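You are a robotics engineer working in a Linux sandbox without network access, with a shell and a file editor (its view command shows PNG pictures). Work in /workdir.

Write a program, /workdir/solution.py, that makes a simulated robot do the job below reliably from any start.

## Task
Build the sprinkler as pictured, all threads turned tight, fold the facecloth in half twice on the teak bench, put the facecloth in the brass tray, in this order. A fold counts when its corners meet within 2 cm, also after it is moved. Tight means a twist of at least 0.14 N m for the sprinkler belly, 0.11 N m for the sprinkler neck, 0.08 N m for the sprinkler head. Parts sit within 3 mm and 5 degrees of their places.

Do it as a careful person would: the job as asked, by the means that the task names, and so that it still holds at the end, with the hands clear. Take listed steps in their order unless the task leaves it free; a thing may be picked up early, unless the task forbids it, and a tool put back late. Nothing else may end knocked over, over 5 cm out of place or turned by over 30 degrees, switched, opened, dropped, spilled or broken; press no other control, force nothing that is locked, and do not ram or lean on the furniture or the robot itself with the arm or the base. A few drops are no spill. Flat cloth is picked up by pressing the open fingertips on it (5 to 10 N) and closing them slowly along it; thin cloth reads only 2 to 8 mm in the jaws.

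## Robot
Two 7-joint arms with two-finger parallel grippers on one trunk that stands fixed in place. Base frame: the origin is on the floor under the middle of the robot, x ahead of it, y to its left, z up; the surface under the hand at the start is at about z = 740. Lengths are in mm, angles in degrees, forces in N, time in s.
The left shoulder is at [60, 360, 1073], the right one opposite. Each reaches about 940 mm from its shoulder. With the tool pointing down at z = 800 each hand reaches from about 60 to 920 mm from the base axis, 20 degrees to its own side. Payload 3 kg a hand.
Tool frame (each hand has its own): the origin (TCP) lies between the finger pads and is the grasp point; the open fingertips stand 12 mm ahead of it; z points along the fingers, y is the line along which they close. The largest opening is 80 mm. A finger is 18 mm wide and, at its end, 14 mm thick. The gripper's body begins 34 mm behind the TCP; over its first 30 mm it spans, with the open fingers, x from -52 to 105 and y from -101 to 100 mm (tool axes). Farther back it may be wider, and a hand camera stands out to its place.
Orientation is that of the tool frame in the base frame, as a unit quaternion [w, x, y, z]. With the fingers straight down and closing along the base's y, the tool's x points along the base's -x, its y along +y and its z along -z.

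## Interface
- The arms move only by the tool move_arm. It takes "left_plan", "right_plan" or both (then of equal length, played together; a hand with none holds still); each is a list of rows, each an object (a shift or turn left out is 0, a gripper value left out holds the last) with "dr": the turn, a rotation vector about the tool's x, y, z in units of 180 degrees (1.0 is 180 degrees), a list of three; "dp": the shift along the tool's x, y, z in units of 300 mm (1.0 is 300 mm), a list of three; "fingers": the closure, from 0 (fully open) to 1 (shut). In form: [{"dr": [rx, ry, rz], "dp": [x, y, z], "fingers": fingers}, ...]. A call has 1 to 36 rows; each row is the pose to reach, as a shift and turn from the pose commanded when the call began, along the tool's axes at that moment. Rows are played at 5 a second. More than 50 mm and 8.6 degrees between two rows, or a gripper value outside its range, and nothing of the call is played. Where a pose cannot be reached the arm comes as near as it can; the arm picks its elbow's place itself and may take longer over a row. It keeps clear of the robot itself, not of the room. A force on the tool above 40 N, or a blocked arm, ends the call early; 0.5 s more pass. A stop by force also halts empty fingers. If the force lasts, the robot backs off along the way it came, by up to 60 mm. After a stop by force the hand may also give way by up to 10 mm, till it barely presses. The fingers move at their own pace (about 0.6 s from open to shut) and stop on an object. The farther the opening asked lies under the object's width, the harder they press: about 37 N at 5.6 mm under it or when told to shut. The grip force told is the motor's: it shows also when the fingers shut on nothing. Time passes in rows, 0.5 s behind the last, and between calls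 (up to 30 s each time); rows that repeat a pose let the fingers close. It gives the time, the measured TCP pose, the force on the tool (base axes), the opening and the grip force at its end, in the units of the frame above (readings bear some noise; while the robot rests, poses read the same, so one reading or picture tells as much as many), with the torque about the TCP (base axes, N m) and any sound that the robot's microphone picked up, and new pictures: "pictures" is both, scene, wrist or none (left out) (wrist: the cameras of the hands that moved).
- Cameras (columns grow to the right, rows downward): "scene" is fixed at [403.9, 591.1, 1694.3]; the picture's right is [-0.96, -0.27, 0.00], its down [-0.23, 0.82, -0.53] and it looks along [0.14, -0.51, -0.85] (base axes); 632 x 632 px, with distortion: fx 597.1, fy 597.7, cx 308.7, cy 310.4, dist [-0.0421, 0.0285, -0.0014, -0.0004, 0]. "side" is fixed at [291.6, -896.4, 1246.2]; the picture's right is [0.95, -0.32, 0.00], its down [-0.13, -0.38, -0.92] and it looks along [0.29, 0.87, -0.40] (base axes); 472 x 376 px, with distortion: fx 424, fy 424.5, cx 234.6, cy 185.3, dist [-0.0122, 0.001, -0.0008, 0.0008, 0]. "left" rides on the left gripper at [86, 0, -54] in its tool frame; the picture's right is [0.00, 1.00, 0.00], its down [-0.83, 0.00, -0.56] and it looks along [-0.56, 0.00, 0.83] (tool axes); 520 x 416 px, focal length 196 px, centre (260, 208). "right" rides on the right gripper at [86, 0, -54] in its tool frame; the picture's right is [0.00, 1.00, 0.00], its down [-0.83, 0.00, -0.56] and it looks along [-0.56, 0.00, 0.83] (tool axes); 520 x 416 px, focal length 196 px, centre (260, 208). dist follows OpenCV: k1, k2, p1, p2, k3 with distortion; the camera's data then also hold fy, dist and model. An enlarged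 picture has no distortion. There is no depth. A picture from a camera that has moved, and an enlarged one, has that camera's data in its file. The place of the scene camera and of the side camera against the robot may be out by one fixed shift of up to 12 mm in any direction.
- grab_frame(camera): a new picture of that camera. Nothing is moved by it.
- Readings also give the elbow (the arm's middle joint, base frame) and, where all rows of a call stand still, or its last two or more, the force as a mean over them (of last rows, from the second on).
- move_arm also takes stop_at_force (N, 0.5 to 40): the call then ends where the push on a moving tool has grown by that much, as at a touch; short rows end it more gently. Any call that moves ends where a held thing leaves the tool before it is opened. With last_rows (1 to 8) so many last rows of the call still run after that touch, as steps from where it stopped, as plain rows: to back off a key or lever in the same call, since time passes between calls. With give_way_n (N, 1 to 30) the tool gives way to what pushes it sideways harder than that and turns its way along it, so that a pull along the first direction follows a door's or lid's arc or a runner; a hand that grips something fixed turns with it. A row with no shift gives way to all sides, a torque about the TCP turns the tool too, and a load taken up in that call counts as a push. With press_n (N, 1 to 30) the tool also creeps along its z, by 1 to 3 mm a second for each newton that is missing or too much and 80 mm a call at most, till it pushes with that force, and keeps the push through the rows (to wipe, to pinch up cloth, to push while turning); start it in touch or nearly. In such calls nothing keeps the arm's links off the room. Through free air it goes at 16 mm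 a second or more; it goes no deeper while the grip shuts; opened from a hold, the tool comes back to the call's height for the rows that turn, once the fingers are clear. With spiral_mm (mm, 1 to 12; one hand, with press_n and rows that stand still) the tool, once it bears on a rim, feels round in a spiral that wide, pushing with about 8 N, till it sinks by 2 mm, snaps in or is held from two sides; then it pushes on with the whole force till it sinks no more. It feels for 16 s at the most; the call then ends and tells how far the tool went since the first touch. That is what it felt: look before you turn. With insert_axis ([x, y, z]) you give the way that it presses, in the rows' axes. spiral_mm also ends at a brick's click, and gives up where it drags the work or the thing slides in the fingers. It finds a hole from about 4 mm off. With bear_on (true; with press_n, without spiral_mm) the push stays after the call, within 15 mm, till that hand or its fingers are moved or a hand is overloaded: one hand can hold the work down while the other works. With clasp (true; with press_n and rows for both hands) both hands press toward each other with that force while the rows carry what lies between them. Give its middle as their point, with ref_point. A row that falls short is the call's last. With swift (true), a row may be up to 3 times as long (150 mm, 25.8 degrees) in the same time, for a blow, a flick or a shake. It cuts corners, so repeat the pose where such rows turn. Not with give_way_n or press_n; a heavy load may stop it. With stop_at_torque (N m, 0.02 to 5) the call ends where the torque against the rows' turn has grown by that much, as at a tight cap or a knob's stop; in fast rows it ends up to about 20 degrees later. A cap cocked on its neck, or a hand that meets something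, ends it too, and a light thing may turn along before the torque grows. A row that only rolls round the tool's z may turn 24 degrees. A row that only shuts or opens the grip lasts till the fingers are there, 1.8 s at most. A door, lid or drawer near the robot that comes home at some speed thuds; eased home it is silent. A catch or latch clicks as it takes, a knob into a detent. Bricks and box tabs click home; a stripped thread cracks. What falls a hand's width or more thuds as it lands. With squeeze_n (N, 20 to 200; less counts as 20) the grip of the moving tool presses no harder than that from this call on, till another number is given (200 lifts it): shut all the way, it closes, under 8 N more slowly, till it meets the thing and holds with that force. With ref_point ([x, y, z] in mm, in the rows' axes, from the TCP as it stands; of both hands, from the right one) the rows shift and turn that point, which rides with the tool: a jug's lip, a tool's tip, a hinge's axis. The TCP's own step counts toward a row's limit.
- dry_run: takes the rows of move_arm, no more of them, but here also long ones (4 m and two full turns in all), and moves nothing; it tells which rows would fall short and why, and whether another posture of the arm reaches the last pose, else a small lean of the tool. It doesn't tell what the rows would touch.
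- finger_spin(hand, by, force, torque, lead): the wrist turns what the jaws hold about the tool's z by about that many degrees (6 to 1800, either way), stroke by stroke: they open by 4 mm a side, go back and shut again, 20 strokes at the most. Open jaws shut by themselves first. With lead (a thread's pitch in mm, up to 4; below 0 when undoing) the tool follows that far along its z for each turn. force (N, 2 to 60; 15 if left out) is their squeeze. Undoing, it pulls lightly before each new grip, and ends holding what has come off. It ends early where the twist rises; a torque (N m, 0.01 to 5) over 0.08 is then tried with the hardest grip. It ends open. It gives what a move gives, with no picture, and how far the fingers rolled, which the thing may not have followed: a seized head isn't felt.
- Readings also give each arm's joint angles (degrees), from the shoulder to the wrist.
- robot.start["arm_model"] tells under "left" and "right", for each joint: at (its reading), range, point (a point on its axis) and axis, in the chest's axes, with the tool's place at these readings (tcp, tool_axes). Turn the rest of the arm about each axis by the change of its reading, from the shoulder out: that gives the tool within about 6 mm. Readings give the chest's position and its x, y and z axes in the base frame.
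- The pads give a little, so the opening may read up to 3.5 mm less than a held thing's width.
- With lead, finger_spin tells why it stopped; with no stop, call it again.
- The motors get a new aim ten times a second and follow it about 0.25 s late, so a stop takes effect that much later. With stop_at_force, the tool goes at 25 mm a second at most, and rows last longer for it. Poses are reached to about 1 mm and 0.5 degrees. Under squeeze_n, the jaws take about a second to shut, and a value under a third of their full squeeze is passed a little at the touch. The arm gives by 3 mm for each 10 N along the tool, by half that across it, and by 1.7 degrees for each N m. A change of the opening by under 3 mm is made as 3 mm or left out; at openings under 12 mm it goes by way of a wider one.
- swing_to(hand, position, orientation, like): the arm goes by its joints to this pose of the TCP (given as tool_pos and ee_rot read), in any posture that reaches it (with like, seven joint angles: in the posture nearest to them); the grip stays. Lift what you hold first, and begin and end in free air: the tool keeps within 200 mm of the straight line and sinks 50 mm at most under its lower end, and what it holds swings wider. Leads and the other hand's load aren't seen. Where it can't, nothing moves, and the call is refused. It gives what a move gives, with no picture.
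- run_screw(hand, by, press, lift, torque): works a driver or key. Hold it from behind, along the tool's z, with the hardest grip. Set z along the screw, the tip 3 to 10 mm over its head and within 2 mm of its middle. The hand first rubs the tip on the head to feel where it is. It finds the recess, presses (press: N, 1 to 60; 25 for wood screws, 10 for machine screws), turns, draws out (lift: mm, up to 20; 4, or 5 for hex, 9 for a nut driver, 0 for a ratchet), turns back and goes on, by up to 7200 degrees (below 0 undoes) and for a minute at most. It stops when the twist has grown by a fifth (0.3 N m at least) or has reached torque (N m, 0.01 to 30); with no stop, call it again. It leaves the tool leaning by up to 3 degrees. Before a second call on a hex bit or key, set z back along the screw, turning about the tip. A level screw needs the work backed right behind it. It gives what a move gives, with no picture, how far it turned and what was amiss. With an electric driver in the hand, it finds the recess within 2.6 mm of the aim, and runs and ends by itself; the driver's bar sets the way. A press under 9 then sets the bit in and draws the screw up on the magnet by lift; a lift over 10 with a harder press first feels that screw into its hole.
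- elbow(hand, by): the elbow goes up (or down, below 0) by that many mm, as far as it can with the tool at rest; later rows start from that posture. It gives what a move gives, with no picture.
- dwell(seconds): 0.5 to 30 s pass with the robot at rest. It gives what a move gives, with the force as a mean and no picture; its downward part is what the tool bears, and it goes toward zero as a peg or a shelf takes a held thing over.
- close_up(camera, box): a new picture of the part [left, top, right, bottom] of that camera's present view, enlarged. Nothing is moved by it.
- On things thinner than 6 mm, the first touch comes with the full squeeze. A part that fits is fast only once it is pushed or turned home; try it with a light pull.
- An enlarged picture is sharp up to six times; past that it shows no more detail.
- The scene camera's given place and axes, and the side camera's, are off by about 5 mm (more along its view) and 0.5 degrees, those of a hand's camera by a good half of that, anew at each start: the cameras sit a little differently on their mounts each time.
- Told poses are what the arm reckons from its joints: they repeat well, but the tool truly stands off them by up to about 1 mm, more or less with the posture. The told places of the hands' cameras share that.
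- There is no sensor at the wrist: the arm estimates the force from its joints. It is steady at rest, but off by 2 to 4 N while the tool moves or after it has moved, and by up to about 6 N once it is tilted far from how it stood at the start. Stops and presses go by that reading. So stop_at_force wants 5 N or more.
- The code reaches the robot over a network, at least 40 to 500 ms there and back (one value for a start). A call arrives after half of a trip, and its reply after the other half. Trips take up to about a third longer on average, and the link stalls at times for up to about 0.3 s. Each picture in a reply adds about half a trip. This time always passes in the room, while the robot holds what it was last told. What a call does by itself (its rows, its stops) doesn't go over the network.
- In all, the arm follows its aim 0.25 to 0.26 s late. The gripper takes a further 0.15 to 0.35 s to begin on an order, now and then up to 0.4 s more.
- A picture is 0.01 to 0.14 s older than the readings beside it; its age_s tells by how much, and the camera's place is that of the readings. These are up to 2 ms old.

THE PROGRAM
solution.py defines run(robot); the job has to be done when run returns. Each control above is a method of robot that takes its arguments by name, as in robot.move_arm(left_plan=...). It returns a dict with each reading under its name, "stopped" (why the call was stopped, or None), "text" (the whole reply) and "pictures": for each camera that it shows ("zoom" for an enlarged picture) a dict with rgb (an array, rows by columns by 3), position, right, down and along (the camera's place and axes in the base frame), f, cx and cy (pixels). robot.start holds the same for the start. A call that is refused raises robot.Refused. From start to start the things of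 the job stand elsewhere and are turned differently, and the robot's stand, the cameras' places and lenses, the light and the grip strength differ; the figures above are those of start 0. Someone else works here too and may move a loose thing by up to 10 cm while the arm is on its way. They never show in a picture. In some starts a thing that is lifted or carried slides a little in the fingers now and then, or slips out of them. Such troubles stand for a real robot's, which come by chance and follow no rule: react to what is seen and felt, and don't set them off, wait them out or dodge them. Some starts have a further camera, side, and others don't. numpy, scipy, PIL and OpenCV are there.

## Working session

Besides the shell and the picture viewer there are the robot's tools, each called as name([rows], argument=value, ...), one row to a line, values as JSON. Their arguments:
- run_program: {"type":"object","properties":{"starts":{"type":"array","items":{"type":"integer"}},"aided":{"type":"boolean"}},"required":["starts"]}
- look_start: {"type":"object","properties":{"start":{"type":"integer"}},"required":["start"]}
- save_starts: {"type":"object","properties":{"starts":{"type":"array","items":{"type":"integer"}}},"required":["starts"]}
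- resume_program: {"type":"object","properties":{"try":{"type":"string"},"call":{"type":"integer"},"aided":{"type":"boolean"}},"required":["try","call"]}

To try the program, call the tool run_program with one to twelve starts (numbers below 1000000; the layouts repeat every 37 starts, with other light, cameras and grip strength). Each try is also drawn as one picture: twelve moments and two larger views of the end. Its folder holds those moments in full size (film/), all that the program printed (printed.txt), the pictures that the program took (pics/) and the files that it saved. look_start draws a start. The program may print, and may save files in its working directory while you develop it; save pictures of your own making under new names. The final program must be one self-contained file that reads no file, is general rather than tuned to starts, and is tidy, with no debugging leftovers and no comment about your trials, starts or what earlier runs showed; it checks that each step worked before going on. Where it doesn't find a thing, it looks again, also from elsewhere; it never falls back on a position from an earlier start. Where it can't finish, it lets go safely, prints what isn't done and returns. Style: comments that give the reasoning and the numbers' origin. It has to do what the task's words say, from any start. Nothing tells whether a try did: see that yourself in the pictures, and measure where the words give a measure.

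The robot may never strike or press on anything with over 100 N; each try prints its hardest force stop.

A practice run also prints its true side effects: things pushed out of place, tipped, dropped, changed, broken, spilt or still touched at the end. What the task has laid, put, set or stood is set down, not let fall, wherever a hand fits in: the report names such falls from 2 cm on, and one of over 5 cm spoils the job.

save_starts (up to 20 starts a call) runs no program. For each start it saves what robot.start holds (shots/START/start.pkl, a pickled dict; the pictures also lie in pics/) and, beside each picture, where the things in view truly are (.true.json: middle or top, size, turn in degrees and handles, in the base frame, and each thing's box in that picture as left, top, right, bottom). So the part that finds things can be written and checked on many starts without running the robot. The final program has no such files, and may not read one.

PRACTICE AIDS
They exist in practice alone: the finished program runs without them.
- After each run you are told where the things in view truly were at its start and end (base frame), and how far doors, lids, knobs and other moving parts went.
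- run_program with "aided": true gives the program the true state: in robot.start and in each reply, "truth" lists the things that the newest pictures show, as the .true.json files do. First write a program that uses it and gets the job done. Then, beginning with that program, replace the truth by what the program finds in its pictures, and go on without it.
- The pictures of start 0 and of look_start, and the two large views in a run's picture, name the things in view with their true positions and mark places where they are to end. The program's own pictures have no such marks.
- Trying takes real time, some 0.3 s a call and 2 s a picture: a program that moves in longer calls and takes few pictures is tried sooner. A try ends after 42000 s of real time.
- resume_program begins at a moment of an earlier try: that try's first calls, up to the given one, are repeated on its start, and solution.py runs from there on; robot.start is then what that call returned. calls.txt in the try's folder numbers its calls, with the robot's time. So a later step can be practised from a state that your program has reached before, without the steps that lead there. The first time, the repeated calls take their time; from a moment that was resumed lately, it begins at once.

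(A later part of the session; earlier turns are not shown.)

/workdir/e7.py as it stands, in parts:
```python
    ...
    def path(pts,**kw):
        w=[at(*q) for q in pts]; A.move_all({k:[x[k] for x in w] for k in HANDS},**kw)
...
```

View /workdir/v/a.png

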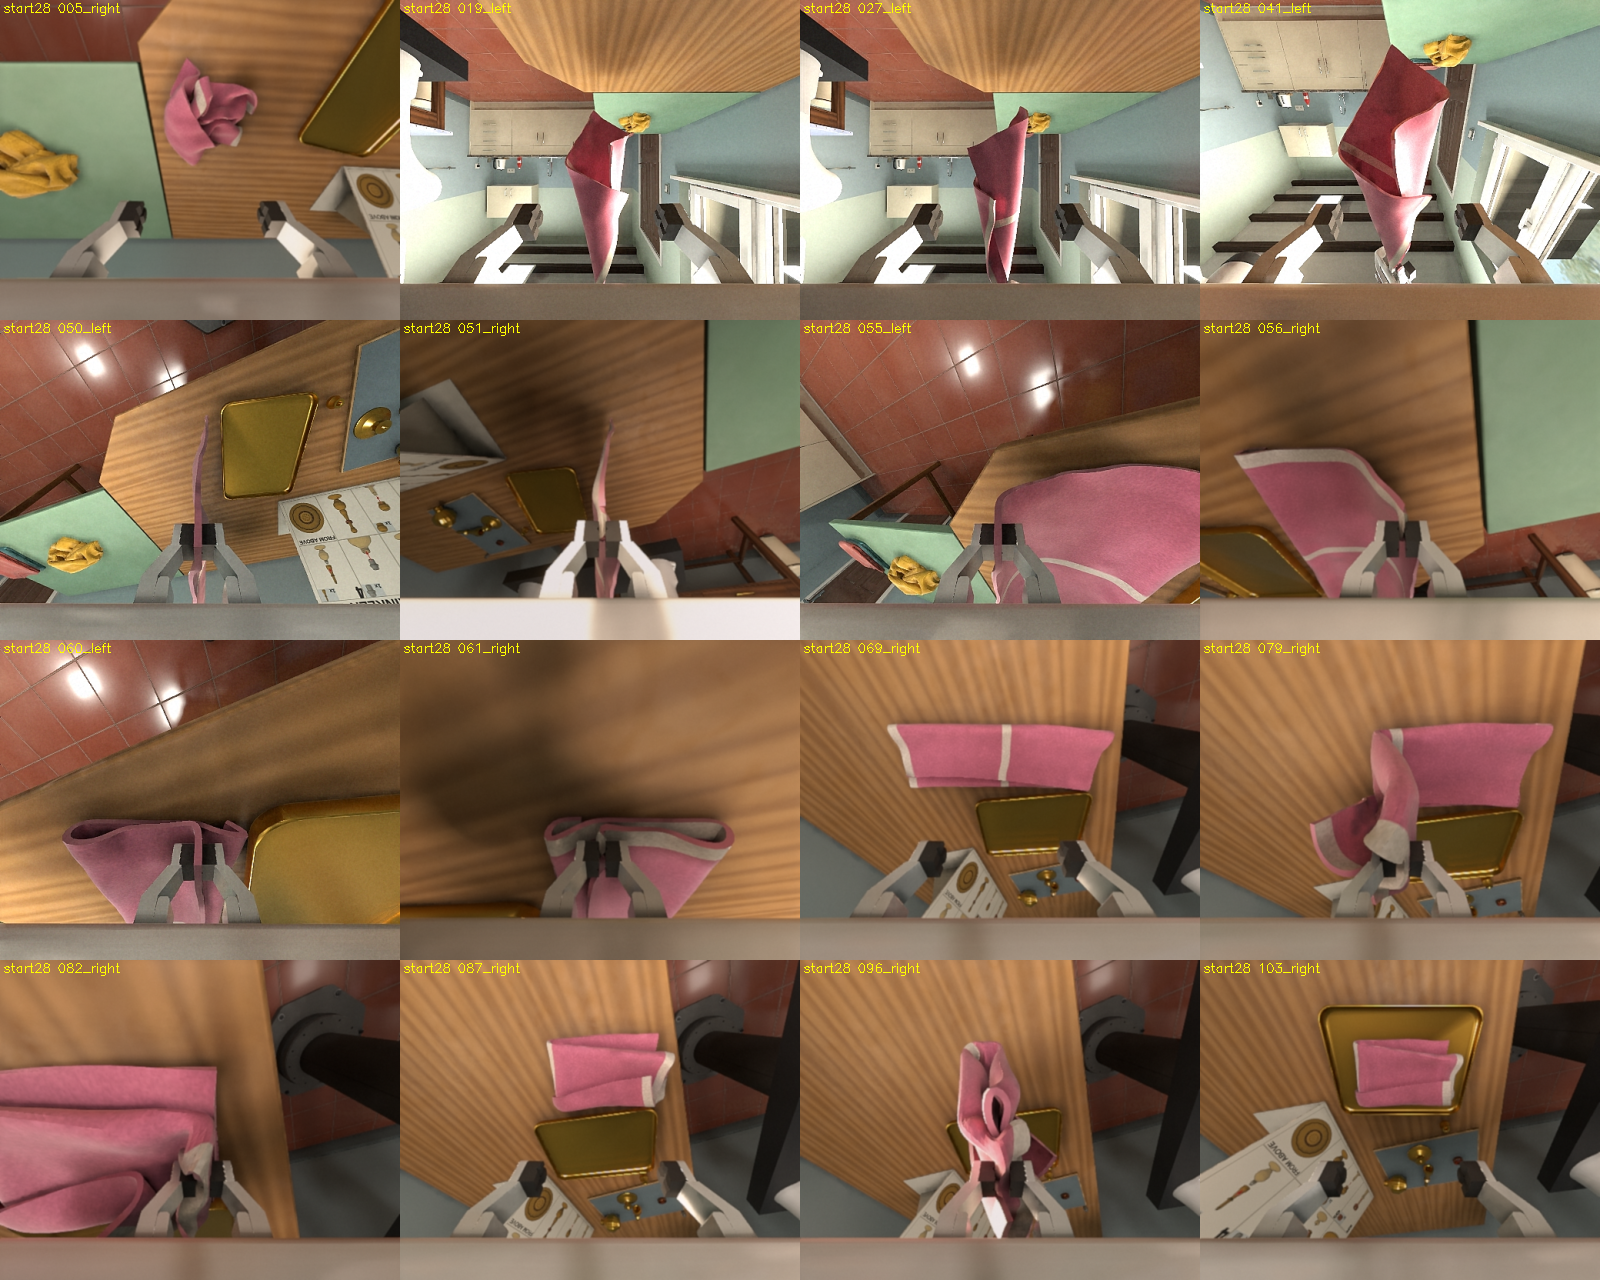

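```bash
cd /workdir && cat > tools/m.py <<'E'
import sys,glob,cv2,numpy as np,os
# m.py cols width  run:idx[,idx..][@l,t,r,b] ...   idx counts hand pictures (left/right/zoom) of that run; -> v/a.png
cols,w=int(sys.argv[1]),int(sys.argv[2]); ims=[]
for a in sys.argv[3:]:
    run,rest=a.split(':'); box=None
    if '@' in rest: rest,b=rest.split('@'); box=list(map(int,b.split(',')))
    fs=sorted([f for f in glob.glob(f'/workdir/runs/{run}/pics/*.png') if not os.path.basename(f).startswith('000_') and 'scene' not in f and 'side' not in f],key=lambda f:int(os.path.basename(f).split('_')[0]))
    idx=[]
    for t in rest.split(','): idx+=list(range(int(t.split('~')[0]),int(t.split('~')[1])+1)) if '~' in t else [int(t)]
    for i in idx:
        h=int(w*0.72); c=np.zeros((h,w,3),np.uint8)
        if i<len(fs):
            im=cv2.imread(fs[i]); im=im[box[1]:box[3],box[0]:box[2]] if box else im[:375] if 'zoom' not in fs[i] else im
            s=min(w/im.shape[1],h/im.shape[0]); r=cv2.resize(im,None,fx=s,fy=s,interpolation=cv2.INTER_AREA if s<1 else cv2.INTER_CUBIC)[:h,:w]; c[:r.shape[0],:r.shape[1]]=r
            cv2.putText(c,f'{run[4:]} {i} '+os.path.basename(fs[i])[4:-4],(3,12),0,0.42,(0,255,255),1)
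        ims.append(c)
while len(ims)%cols: ims.append(ims[0]*0)
cv2.imwrite('/workdir/v/a.png',np.vstack([np.hstack(ims[i:i+cols]) for i in range(0,len(ims),cols)]))
E
python3 tools/m.py 3 480 027_start28:12@60,190,360,400 027_start28:13@160,190,460,400 027_start28:14@100,30,420,254 027_start5:12@60,190,360,400 027_start5:13@160,190,460,400 027_start5:14@100,30,420,254 027_start10:7 027_start10:8,9@60,100,460,380
```

```text
(no output)
```

View /workdir/v/a.png

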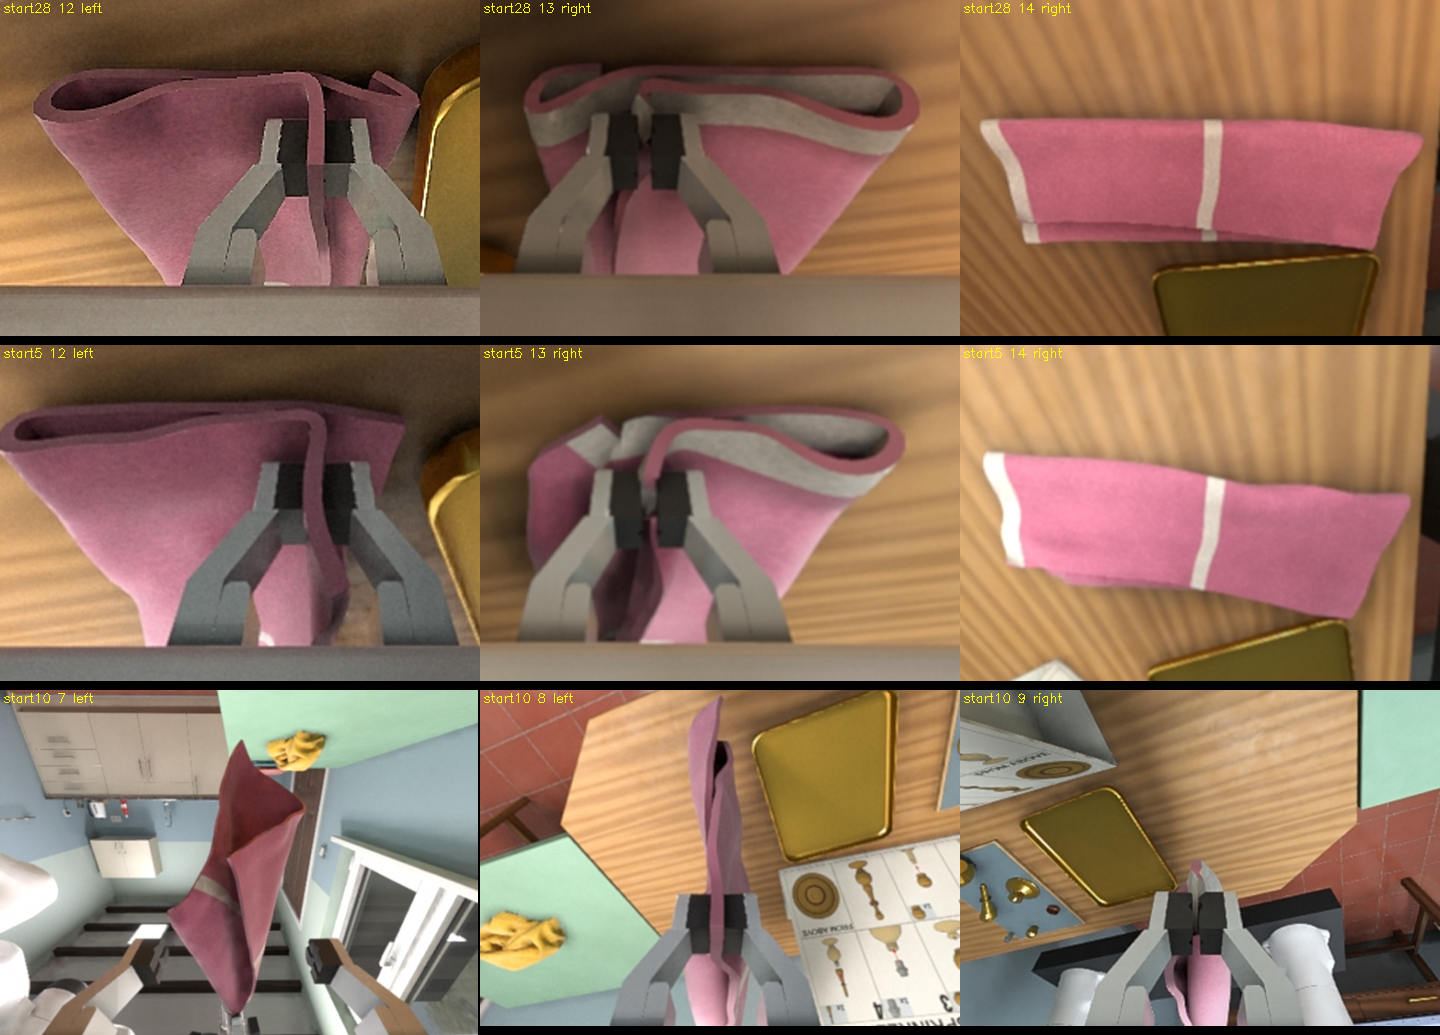

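```bash
cd /workdir && python3 tools/m.py 3 480 027_start28:10@220,150,520,370 027_start28:11@0,130,300,350 027_start5:10@220,150,520,370 027_start5:11@0,130,300,350 027_start5:8,9@110,80,410,300; python3 - <<'E'
import cv2,glob,numpy as np
a=cv2.imread('/workdir/v/a.png'); fs=sorted(glob.glob('/workdir/runs/027_start28/pics/*scene.png'))[2:5]
r=np.hstack([cv2.resize(cv2.imread(f)[90:300,230:520],(480,345),interpolation=cv2.INTER_CUBIC) for f in fs]); cv2.imwrite('/workdir/v/a.png',np.vstack([a,r]))
E
```

```text
(no output)
```

View /workdir/v/a.png

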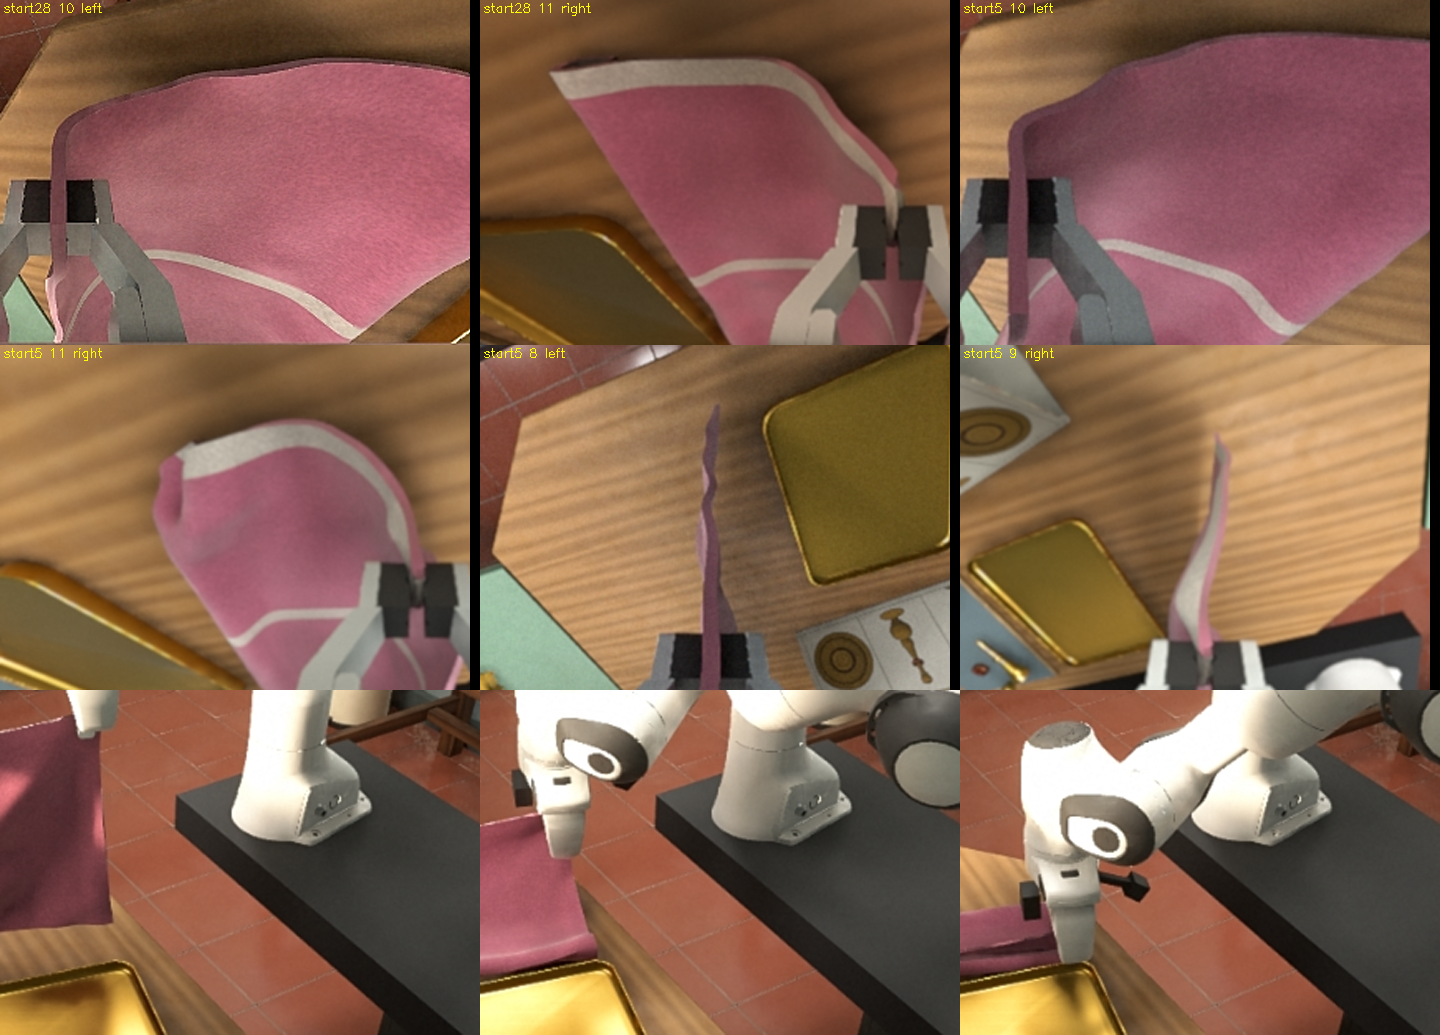

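```bash
cd /workdir && python3 tools/m.py 6 260 027_start10:1~6@150,110,400,375 027_start28:1~6@150,110,400,375 && python3 - <<'E'
import cv2,glob,numpy as np,os
def fs(r): return sorted([f for f in glob.glob(f'/workdir/runs/{r}/pics/*.png') if not os.path.basename(f).startswith('000_') and 'scene' not in f])
rows=[np.hstack([cv2.resize(cv2.imread(f)[120:375,190:350][::-1,::-1],(256,408),interpolation=cv2.INTER_CUBIC) for f in fs(r)[1:7]]) for r in ('027_start10','027_start28')]
sc=sorted(glob.glob('/workdir/runs/027_start10/pics/*scene.png'))
rows.append(np.hstack([cv2.resize(cv2.imread(f)[0:330,150:480],(384,384)) for f in [sc[1],sc[2],sc[3],sc[4]]]))
cv2.imwrite('/workdir/v/a.png',np.vstack(rows))
E
```

```text
(no output)
```

View /workdir/v/a.png

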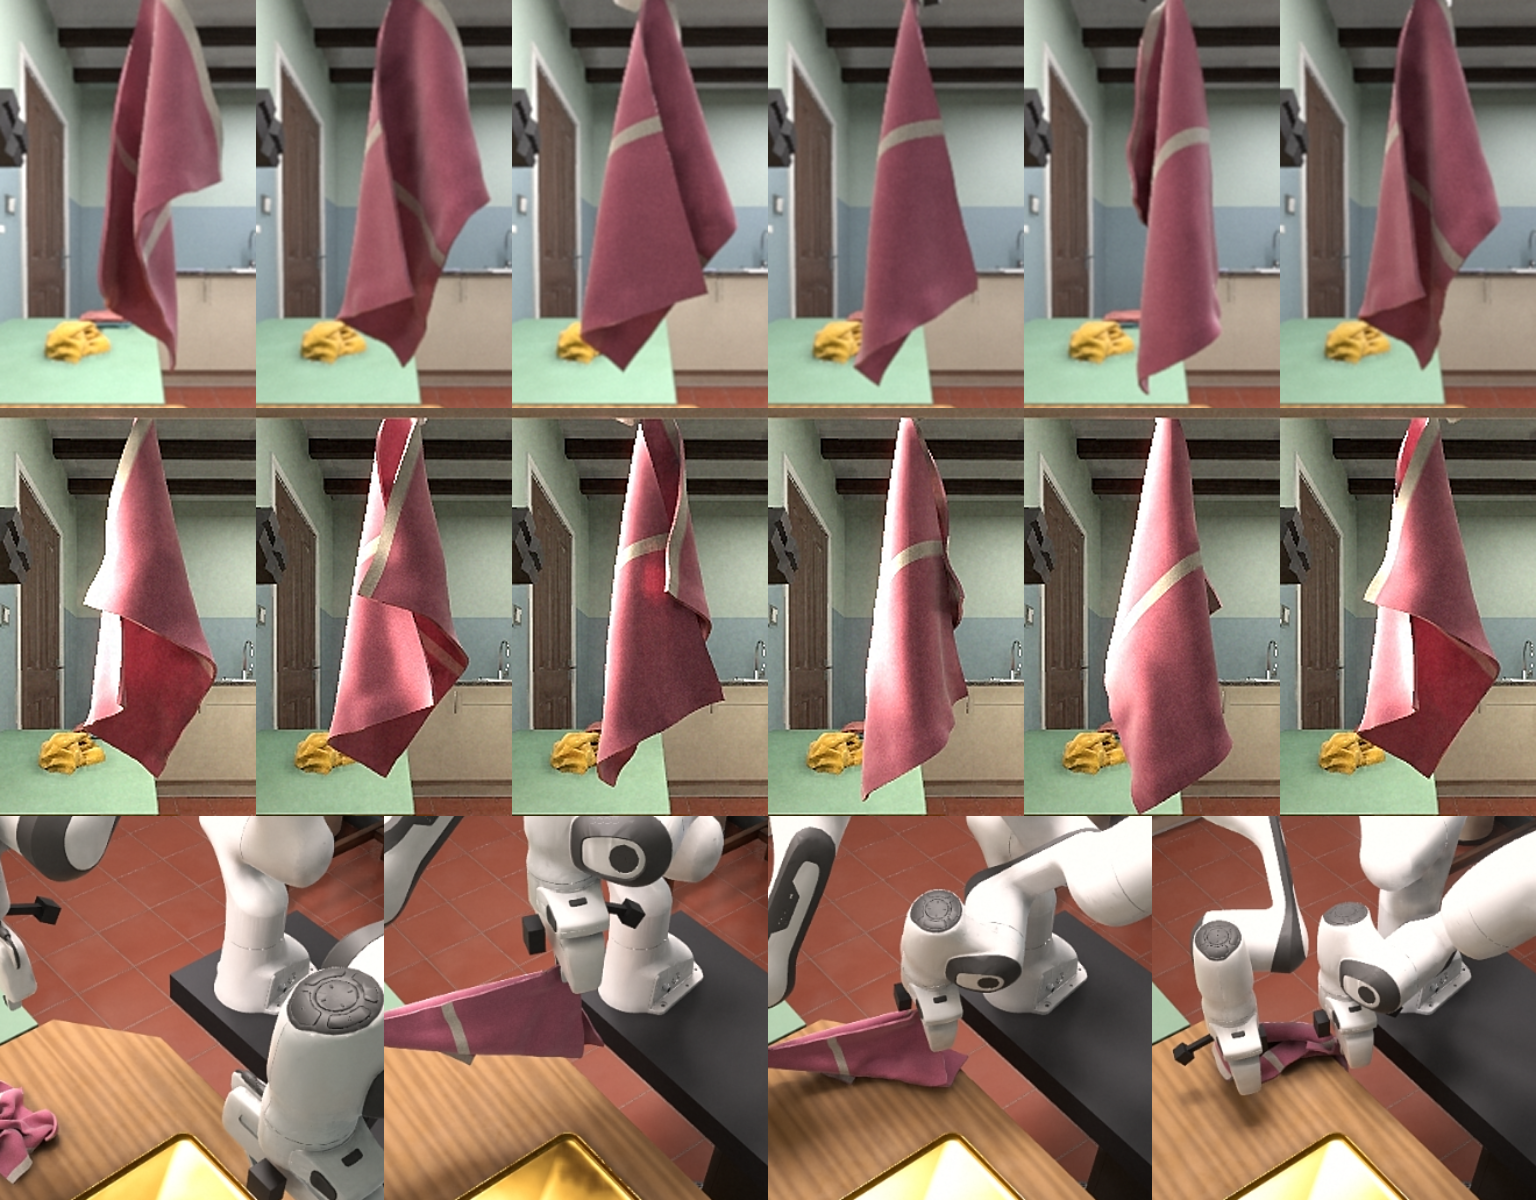

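```bash
cd /workdir && ls && wc -l src/*.py dev.py e7.py
```

```text
base.py
dev.py
e1.py
e2.py
e3.py
e4.py
e5.py
e6.py
e7.py
kin.py
mk.sh
old
pics
runs
shots
solution.py
src
start0
tools
v
   81 src/00_head.py
   64 src/08_chain.py
  129 src/10_arms.py
  116 src/20_view.py
  190 src/30_shapes.py
   79 src/35_fit.py
  153 src/40_bench.py
  109 src/45_search.py
  131 src/50_room.py
  135 src/55_scout.py
  160 src/60_plan.py
  252 src/65_build.py
   64 dev.py
   65 e7.py
 1728 total
```

```bash
cd /workdir && cat e7.py dev.py mk.sh
```

```text
def pinch(A,hand,pose,opening=36,press=7):
    A.move(hand,at_height(pose,800),opening=opening)
    A.feel(hand,at_height(pose,BENCH+8))
    z=A.pose(hand)[2]
    A.play({hand:[{'fingers':closure(opening)}]*3},press_n=press)
    A.play({hand:[{'fingers':f} for f in np.linspace(closure(opening),1,8).tolist()+[1]*4]},press_n=press)
    log('pinched',z,A.pose(hand),A.width(hand),A.reply[hand+'_contact_force'])
@guarded
def run(R):
    A=Arms(R); E=Eyes(A); room=true_room(A,R.truth); L=room.layout; x0=L.front; yR=L.wall-1297
    pts=room.obstacles()
    def gaps(tag): log('  gaps',tag,*[(round(room.ball_gap(*A.chain[h].balls(A.joints(h)),pts)),round(room.gap(A.pose(h),A.width(h),pts))) for h in HANDS],A.joints('left').round(),A.joints('right').round())
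    C=true_corners('start'); cen=np.array(R.truth['facecloth']['centre'])
    A.move('left',pose_at((430,200,1100)))
    A.move('right',pose_at((cen[0]-30,cen[1],1020))); E.whole('right')
    b=bearing(C[1]-cen)-5
    p=pose_at(C[1]-17*heading(b),b-90)
    A.move('right',at_height(p,900),opening=36); pinch(A,'right',p)
    P=np.array([x0+200,yR+160,1330])
    A.move('right',pose_at(at_height(cen,1000),b-90),pose_at(P,-60),stride=25)
    u=heading(-90)
    A.move('left',pose_at(P-u*330-UP*250,-60),pose_at(P-u*290-UP*290,-90,-55)); gaps('look')
    for yaw in (-60,-15,30,75,120):
        A.move('right',pose_at(P,yaw),turn=6); R.dwell(seconds=1.5); C=true_corners('', 'left')
        log('hang',yaw,((C-P)@Rotation.from_euler('z',yaw,degrees=True).as_matrix()).round())
    yaw=120+wrap(90-bearing(C[2]-P)); yaw-=360*(yaw>190)
    A.move('right',pose_at(P,yaw),turn=6); R.dwell(seconds=1.5); C=true_corners('turned %d'%yaw,'left')
    g=pose_at(C[2]+u*12+UP*12,-90,-80)
    A.move('left',backed(g,100),opening=80); E.whole('left'); gaps('before')
    A.move('left',g,stride=20); A.grip(['left'],0); A.grip(['left'],0); log('left w',A.width('left')); gaps('grasp')
    eh=-20; e=heading(eh); s=heading(eh-90)
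    a=np.array([x0+80,0,BENCH]); a[1]=min(q[1]-(q[0]-a[0])*np.tan(np.radians(eh)) for q in L.tray.corners())-48; bb=a+e*352
    log('A',a,'B',bb,'yR',yR)
    H=320
    A.move_all({'left':[pose_at(g[:3]+UP*80-u*100,-70,-45),pose_at(a+UP*H,eh)],'right':[pose_at(P-UP*130+[60,0,0],(yaw+160)/2),pose_at(bb+UP*H,eh+180)]},stride=25,turn=6)
    R.dwell(seconds=1); true_corners('stretched'); gaps('stretched'); E.whole('left'); E.whole('right')
    def at(sv,hv,tilt=0): return {'left':pose_at(a+s*sv+UP*hv,eh,0,-tilt),'right':pose_at(bb+s*sv+UP*hv,eh+180)}
    def path(pts,**kw):
        w=[at(*q) for q in pts]; A.move_all({k:[x[k] for x in w] for k in HANDS},**kw)
    path([(-25,265),(150,110,20)],stride=15); gaps('far')
    C=true_corners('tail'); E.whole('left'); E.whole('right'); log('tail rel',[(C[3]-a)@e,(C[3]-a)@s,(C[0]-bb)@e,(C[0]-bb)@s])
    a=at_height(C[3]+e*14,BENCH); bb=at_height(C[0]-e*16,BENCH)
    path([(100,110,15),(45,60),(14,26)],stride=12); gaps('down')
    C=true_corners('placed'); E.whole('left'); E.whole('right')
    A.grip(HANDS,40); path([(-5,40),(-15,110)],stride=12)
    C=true_corners('fold1'); log('ERR1',[(C[2]-C[3])@e,(C[2]-C[3])@s,(C[1]-C[0])@e,(C[1]-C[0])@s])
    A.move('left',pose_at(a+UP*300,eh),pose_at((430,200,1100)))
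    mid=(a+bb)/2+s*60
    A.move('right',pose_at(bb+UP*250,eh+180),pose_at(mid+UP*250,eh+90),opening=80); E.whole('right')
    e2=unit((C[0]-C[3])*[1,1,0]); y2=bearing(e2); s2=heading(y2-90)
    far=at_height((C[0]+C[1])/2+s2*55,BENCH); near=at_height((C[2]+C[3])/2+s2*55,BENCH)
    A.move('right',pose_at(far+UP*150,y2+90)); pinch(A,'right',pose_at(far-e2*14,y2+90),40)
    A.move('right',*[pose_at(q,y2+90) for q in (far-e2*45+UP*60,(far+near)/2+UP*165)],stride=12); true_corners('mid'); E.whole('right')
    A.move('right',*[pose_at(q,y2+90) for q in (near+e2*55+UP*70,near+e2*14+UP*32)],stride=12); true_corners('placed'); E.whole('right')
    A.grip(['right'],44); A.move('right',pose_at(near-e2*5+UP*45,y2+90),pose_at(near-e2*15+UP*120,y2+90),stride=12)
    A.move('right',pose_at(near+e2*100+UP*230,y2+90),opening=80); C=true_corners('fold2','right')
    log('ERR2',[[(c-C[3])@e2,(c-C[3])@s2] for c in C],spatial.distance.pdist(C).max())
    near=at_height(C.mean(0)+s2*50,BENCH)
    A.move('right',pose_at(near+UP*150,y2+90)); pinch(A,'right',pose_at(near+e2*16,y2+90),50)
    A.move('right',pose_at(near+e2*40+UP*60,y2+90),pose_at(near+e2*120+UP*250,y2+90),stride=12); true_corners('lifted'); E.whole('right')
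    ta=L.tray.yaw; t=heading(ta); tc=at_height(L.tray.centre,TRAY_FLOOR)
    A.move('right',*[pose_at(q,ta+90) for q in (tc+t*105+UP*240,tc+t*95+UP*200,tc-t*50+UP*65,tc-t*80+UP*34)],stride=12); gaps('tray')
    A.grip(['right'],50); A.move('right',pose_at(tc-t*95+UP*50,ta+90),pose_at(tc-t*100+UP*130,ta+90),stride=12)
    A.move('right',pose_at(tc+UP*260,ta+90),opening=80); C=true_corners('tray','right')
    log('ERR3',L.tray.local(C),spatial.distance.pdist(C).max())


# ---- dev hooks
import builtins, pickle, time
SPY=None
def fmt(a):
    if isinstance(a,Part):
        t=SPY.truth.get(a.shape.name) if SPY else None
        e=' err%s/%d'%(fmt(a.at(SH0[a.shape.name].height/2)-t['centre']),t['tilt']) if t else ''
        return '%s%s t%.0f az%.0f%s'%(a.shape.name,fmt(a.centre.round()),a.tilt,bearing(a.axis),e)
    if isinstance(a,(np.ndarray,list,tuple)): return '['+' '.join(fmt(x) for x in a)+']'
    if isinstance(a,(float,np.floating)): return ('%.2f'%a if abs(a)<1 else '%.1f'%a).rstrip('0').rstrip('.')
    return str(a)
SH0={s.name:s for s in (FOOT,BELLY,THIMBLE,NECK,COLLAR,HEAD)}
def log(*a):
    with open('log.txt','a') as f: builtins.print('%4.0f'%(SPY.t if SPY else 0),'#%d'%(SPY.n if SPY else 0),*map(fmt,a),file=f)
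def print(*a):
    log('PRINT',*a); builtins.print(*a)
def extra(r):
    std=('time_s','left_','right_','chest','left joints','right joints','stops so far','head pan','hardest press')
    return [l[:200] for l in r['text'].split('\n') if not l.startswith(std)]
class Spy:
    def __init__(s,robot):
        global SPY; SPY=s
        s.robot=robot; s.start=robot.start; s.Refused=robot.Refused; s.truth={}; s.shots=[]; s.moves=[]; s.tag=''; s.t=0; s.n=0; s.w=80; s.note(robot.start)
    def note(s,r):
        s.t=r.get('time_s') or s.t; s.w={h:r.get(h+'_grip_width') for h in HANDS} if r.get('left_grip_width') is not None else s.w
        for t in r.get('truth') or []: s.truth[t['name'].split()[-1] if t['name']!='towel tray' else 'towel']=t
    def __getattr__(s,name):
        f=getattr(s.robot,name)
        def call(**kw):
            r=f(**kw); s.note(r); s.n+=1
            if name in('grab_frame','close_up'):
                for p in r['pictures'].values():
                    s.shots.append((s.n,{k:v for k,v in p.items() if k!='rgb'},dict(s.truth),s.w.get(kw['camera'],80)))
            elif name!='dry_run':
                s.moves.append((s.n,name,kw,{k:v for k,v in r.items() if k not in('pictures','truth')}))
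                e=[x for x in extra(r) if 'changed by as much' not in x and x.strip()]
                if e: log('   !',e)
            return r
        return call
    def dump(s): pickle.dump(s.shots,open('shots.pkl','wb')); pickle.dump(({k:v for k,v in s.start.items() if k!='pictures'},s.moves),open('moves.pkl','wb'))
def guarded(f):
    def run(robot):
        R=Spy(robot)
        try: f(R)
        except Exception:
            import traceback; log(traceback.format_exc())
        finally: R.dump()
    return run
def true_room(A,T):
    L=Layout.__new__(Layout); b=T['board']; t=T['tray']; l=T['leaflet']; B=T['bench']['top']
    L.board=Oblong(b['centre'],b['yaw']+90,BOARD_SIZE); L.tray=Oblong(t['centre'],t['yaw']+90,TRAY_SIZE)
    L.leaflet=Oblong(np.array(l['centre'])-83*heading(l['yaw']+90),l['yaw']+90,(30,420)); L.front=B[0]-399; L.wall=B[1]+650
    room=Room(L,A.chain); room.parts['foot']=stack_at(np.array(T['foot']['centre']),5)
    return room
def true_corners(tag='',camera='scene'):
    SPY.truth.pop('facecloth',None)
    for c in (camera,'right','left'):
        SPY.grab_frame(camera=c)
        if 'facecloth' in SPY.truth: break
    t=SPY.truth['facecloth']; C=np.array(t['own_corners'],float)
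    if tag: log(tag,C.round(),'open',t['lies_open'],'top',t['top_z'])
    return C
#!/bin/bash
# mk.sh part1.py part2.py ... -> solution.py
cat "$@" > /workdir/solution.py
```

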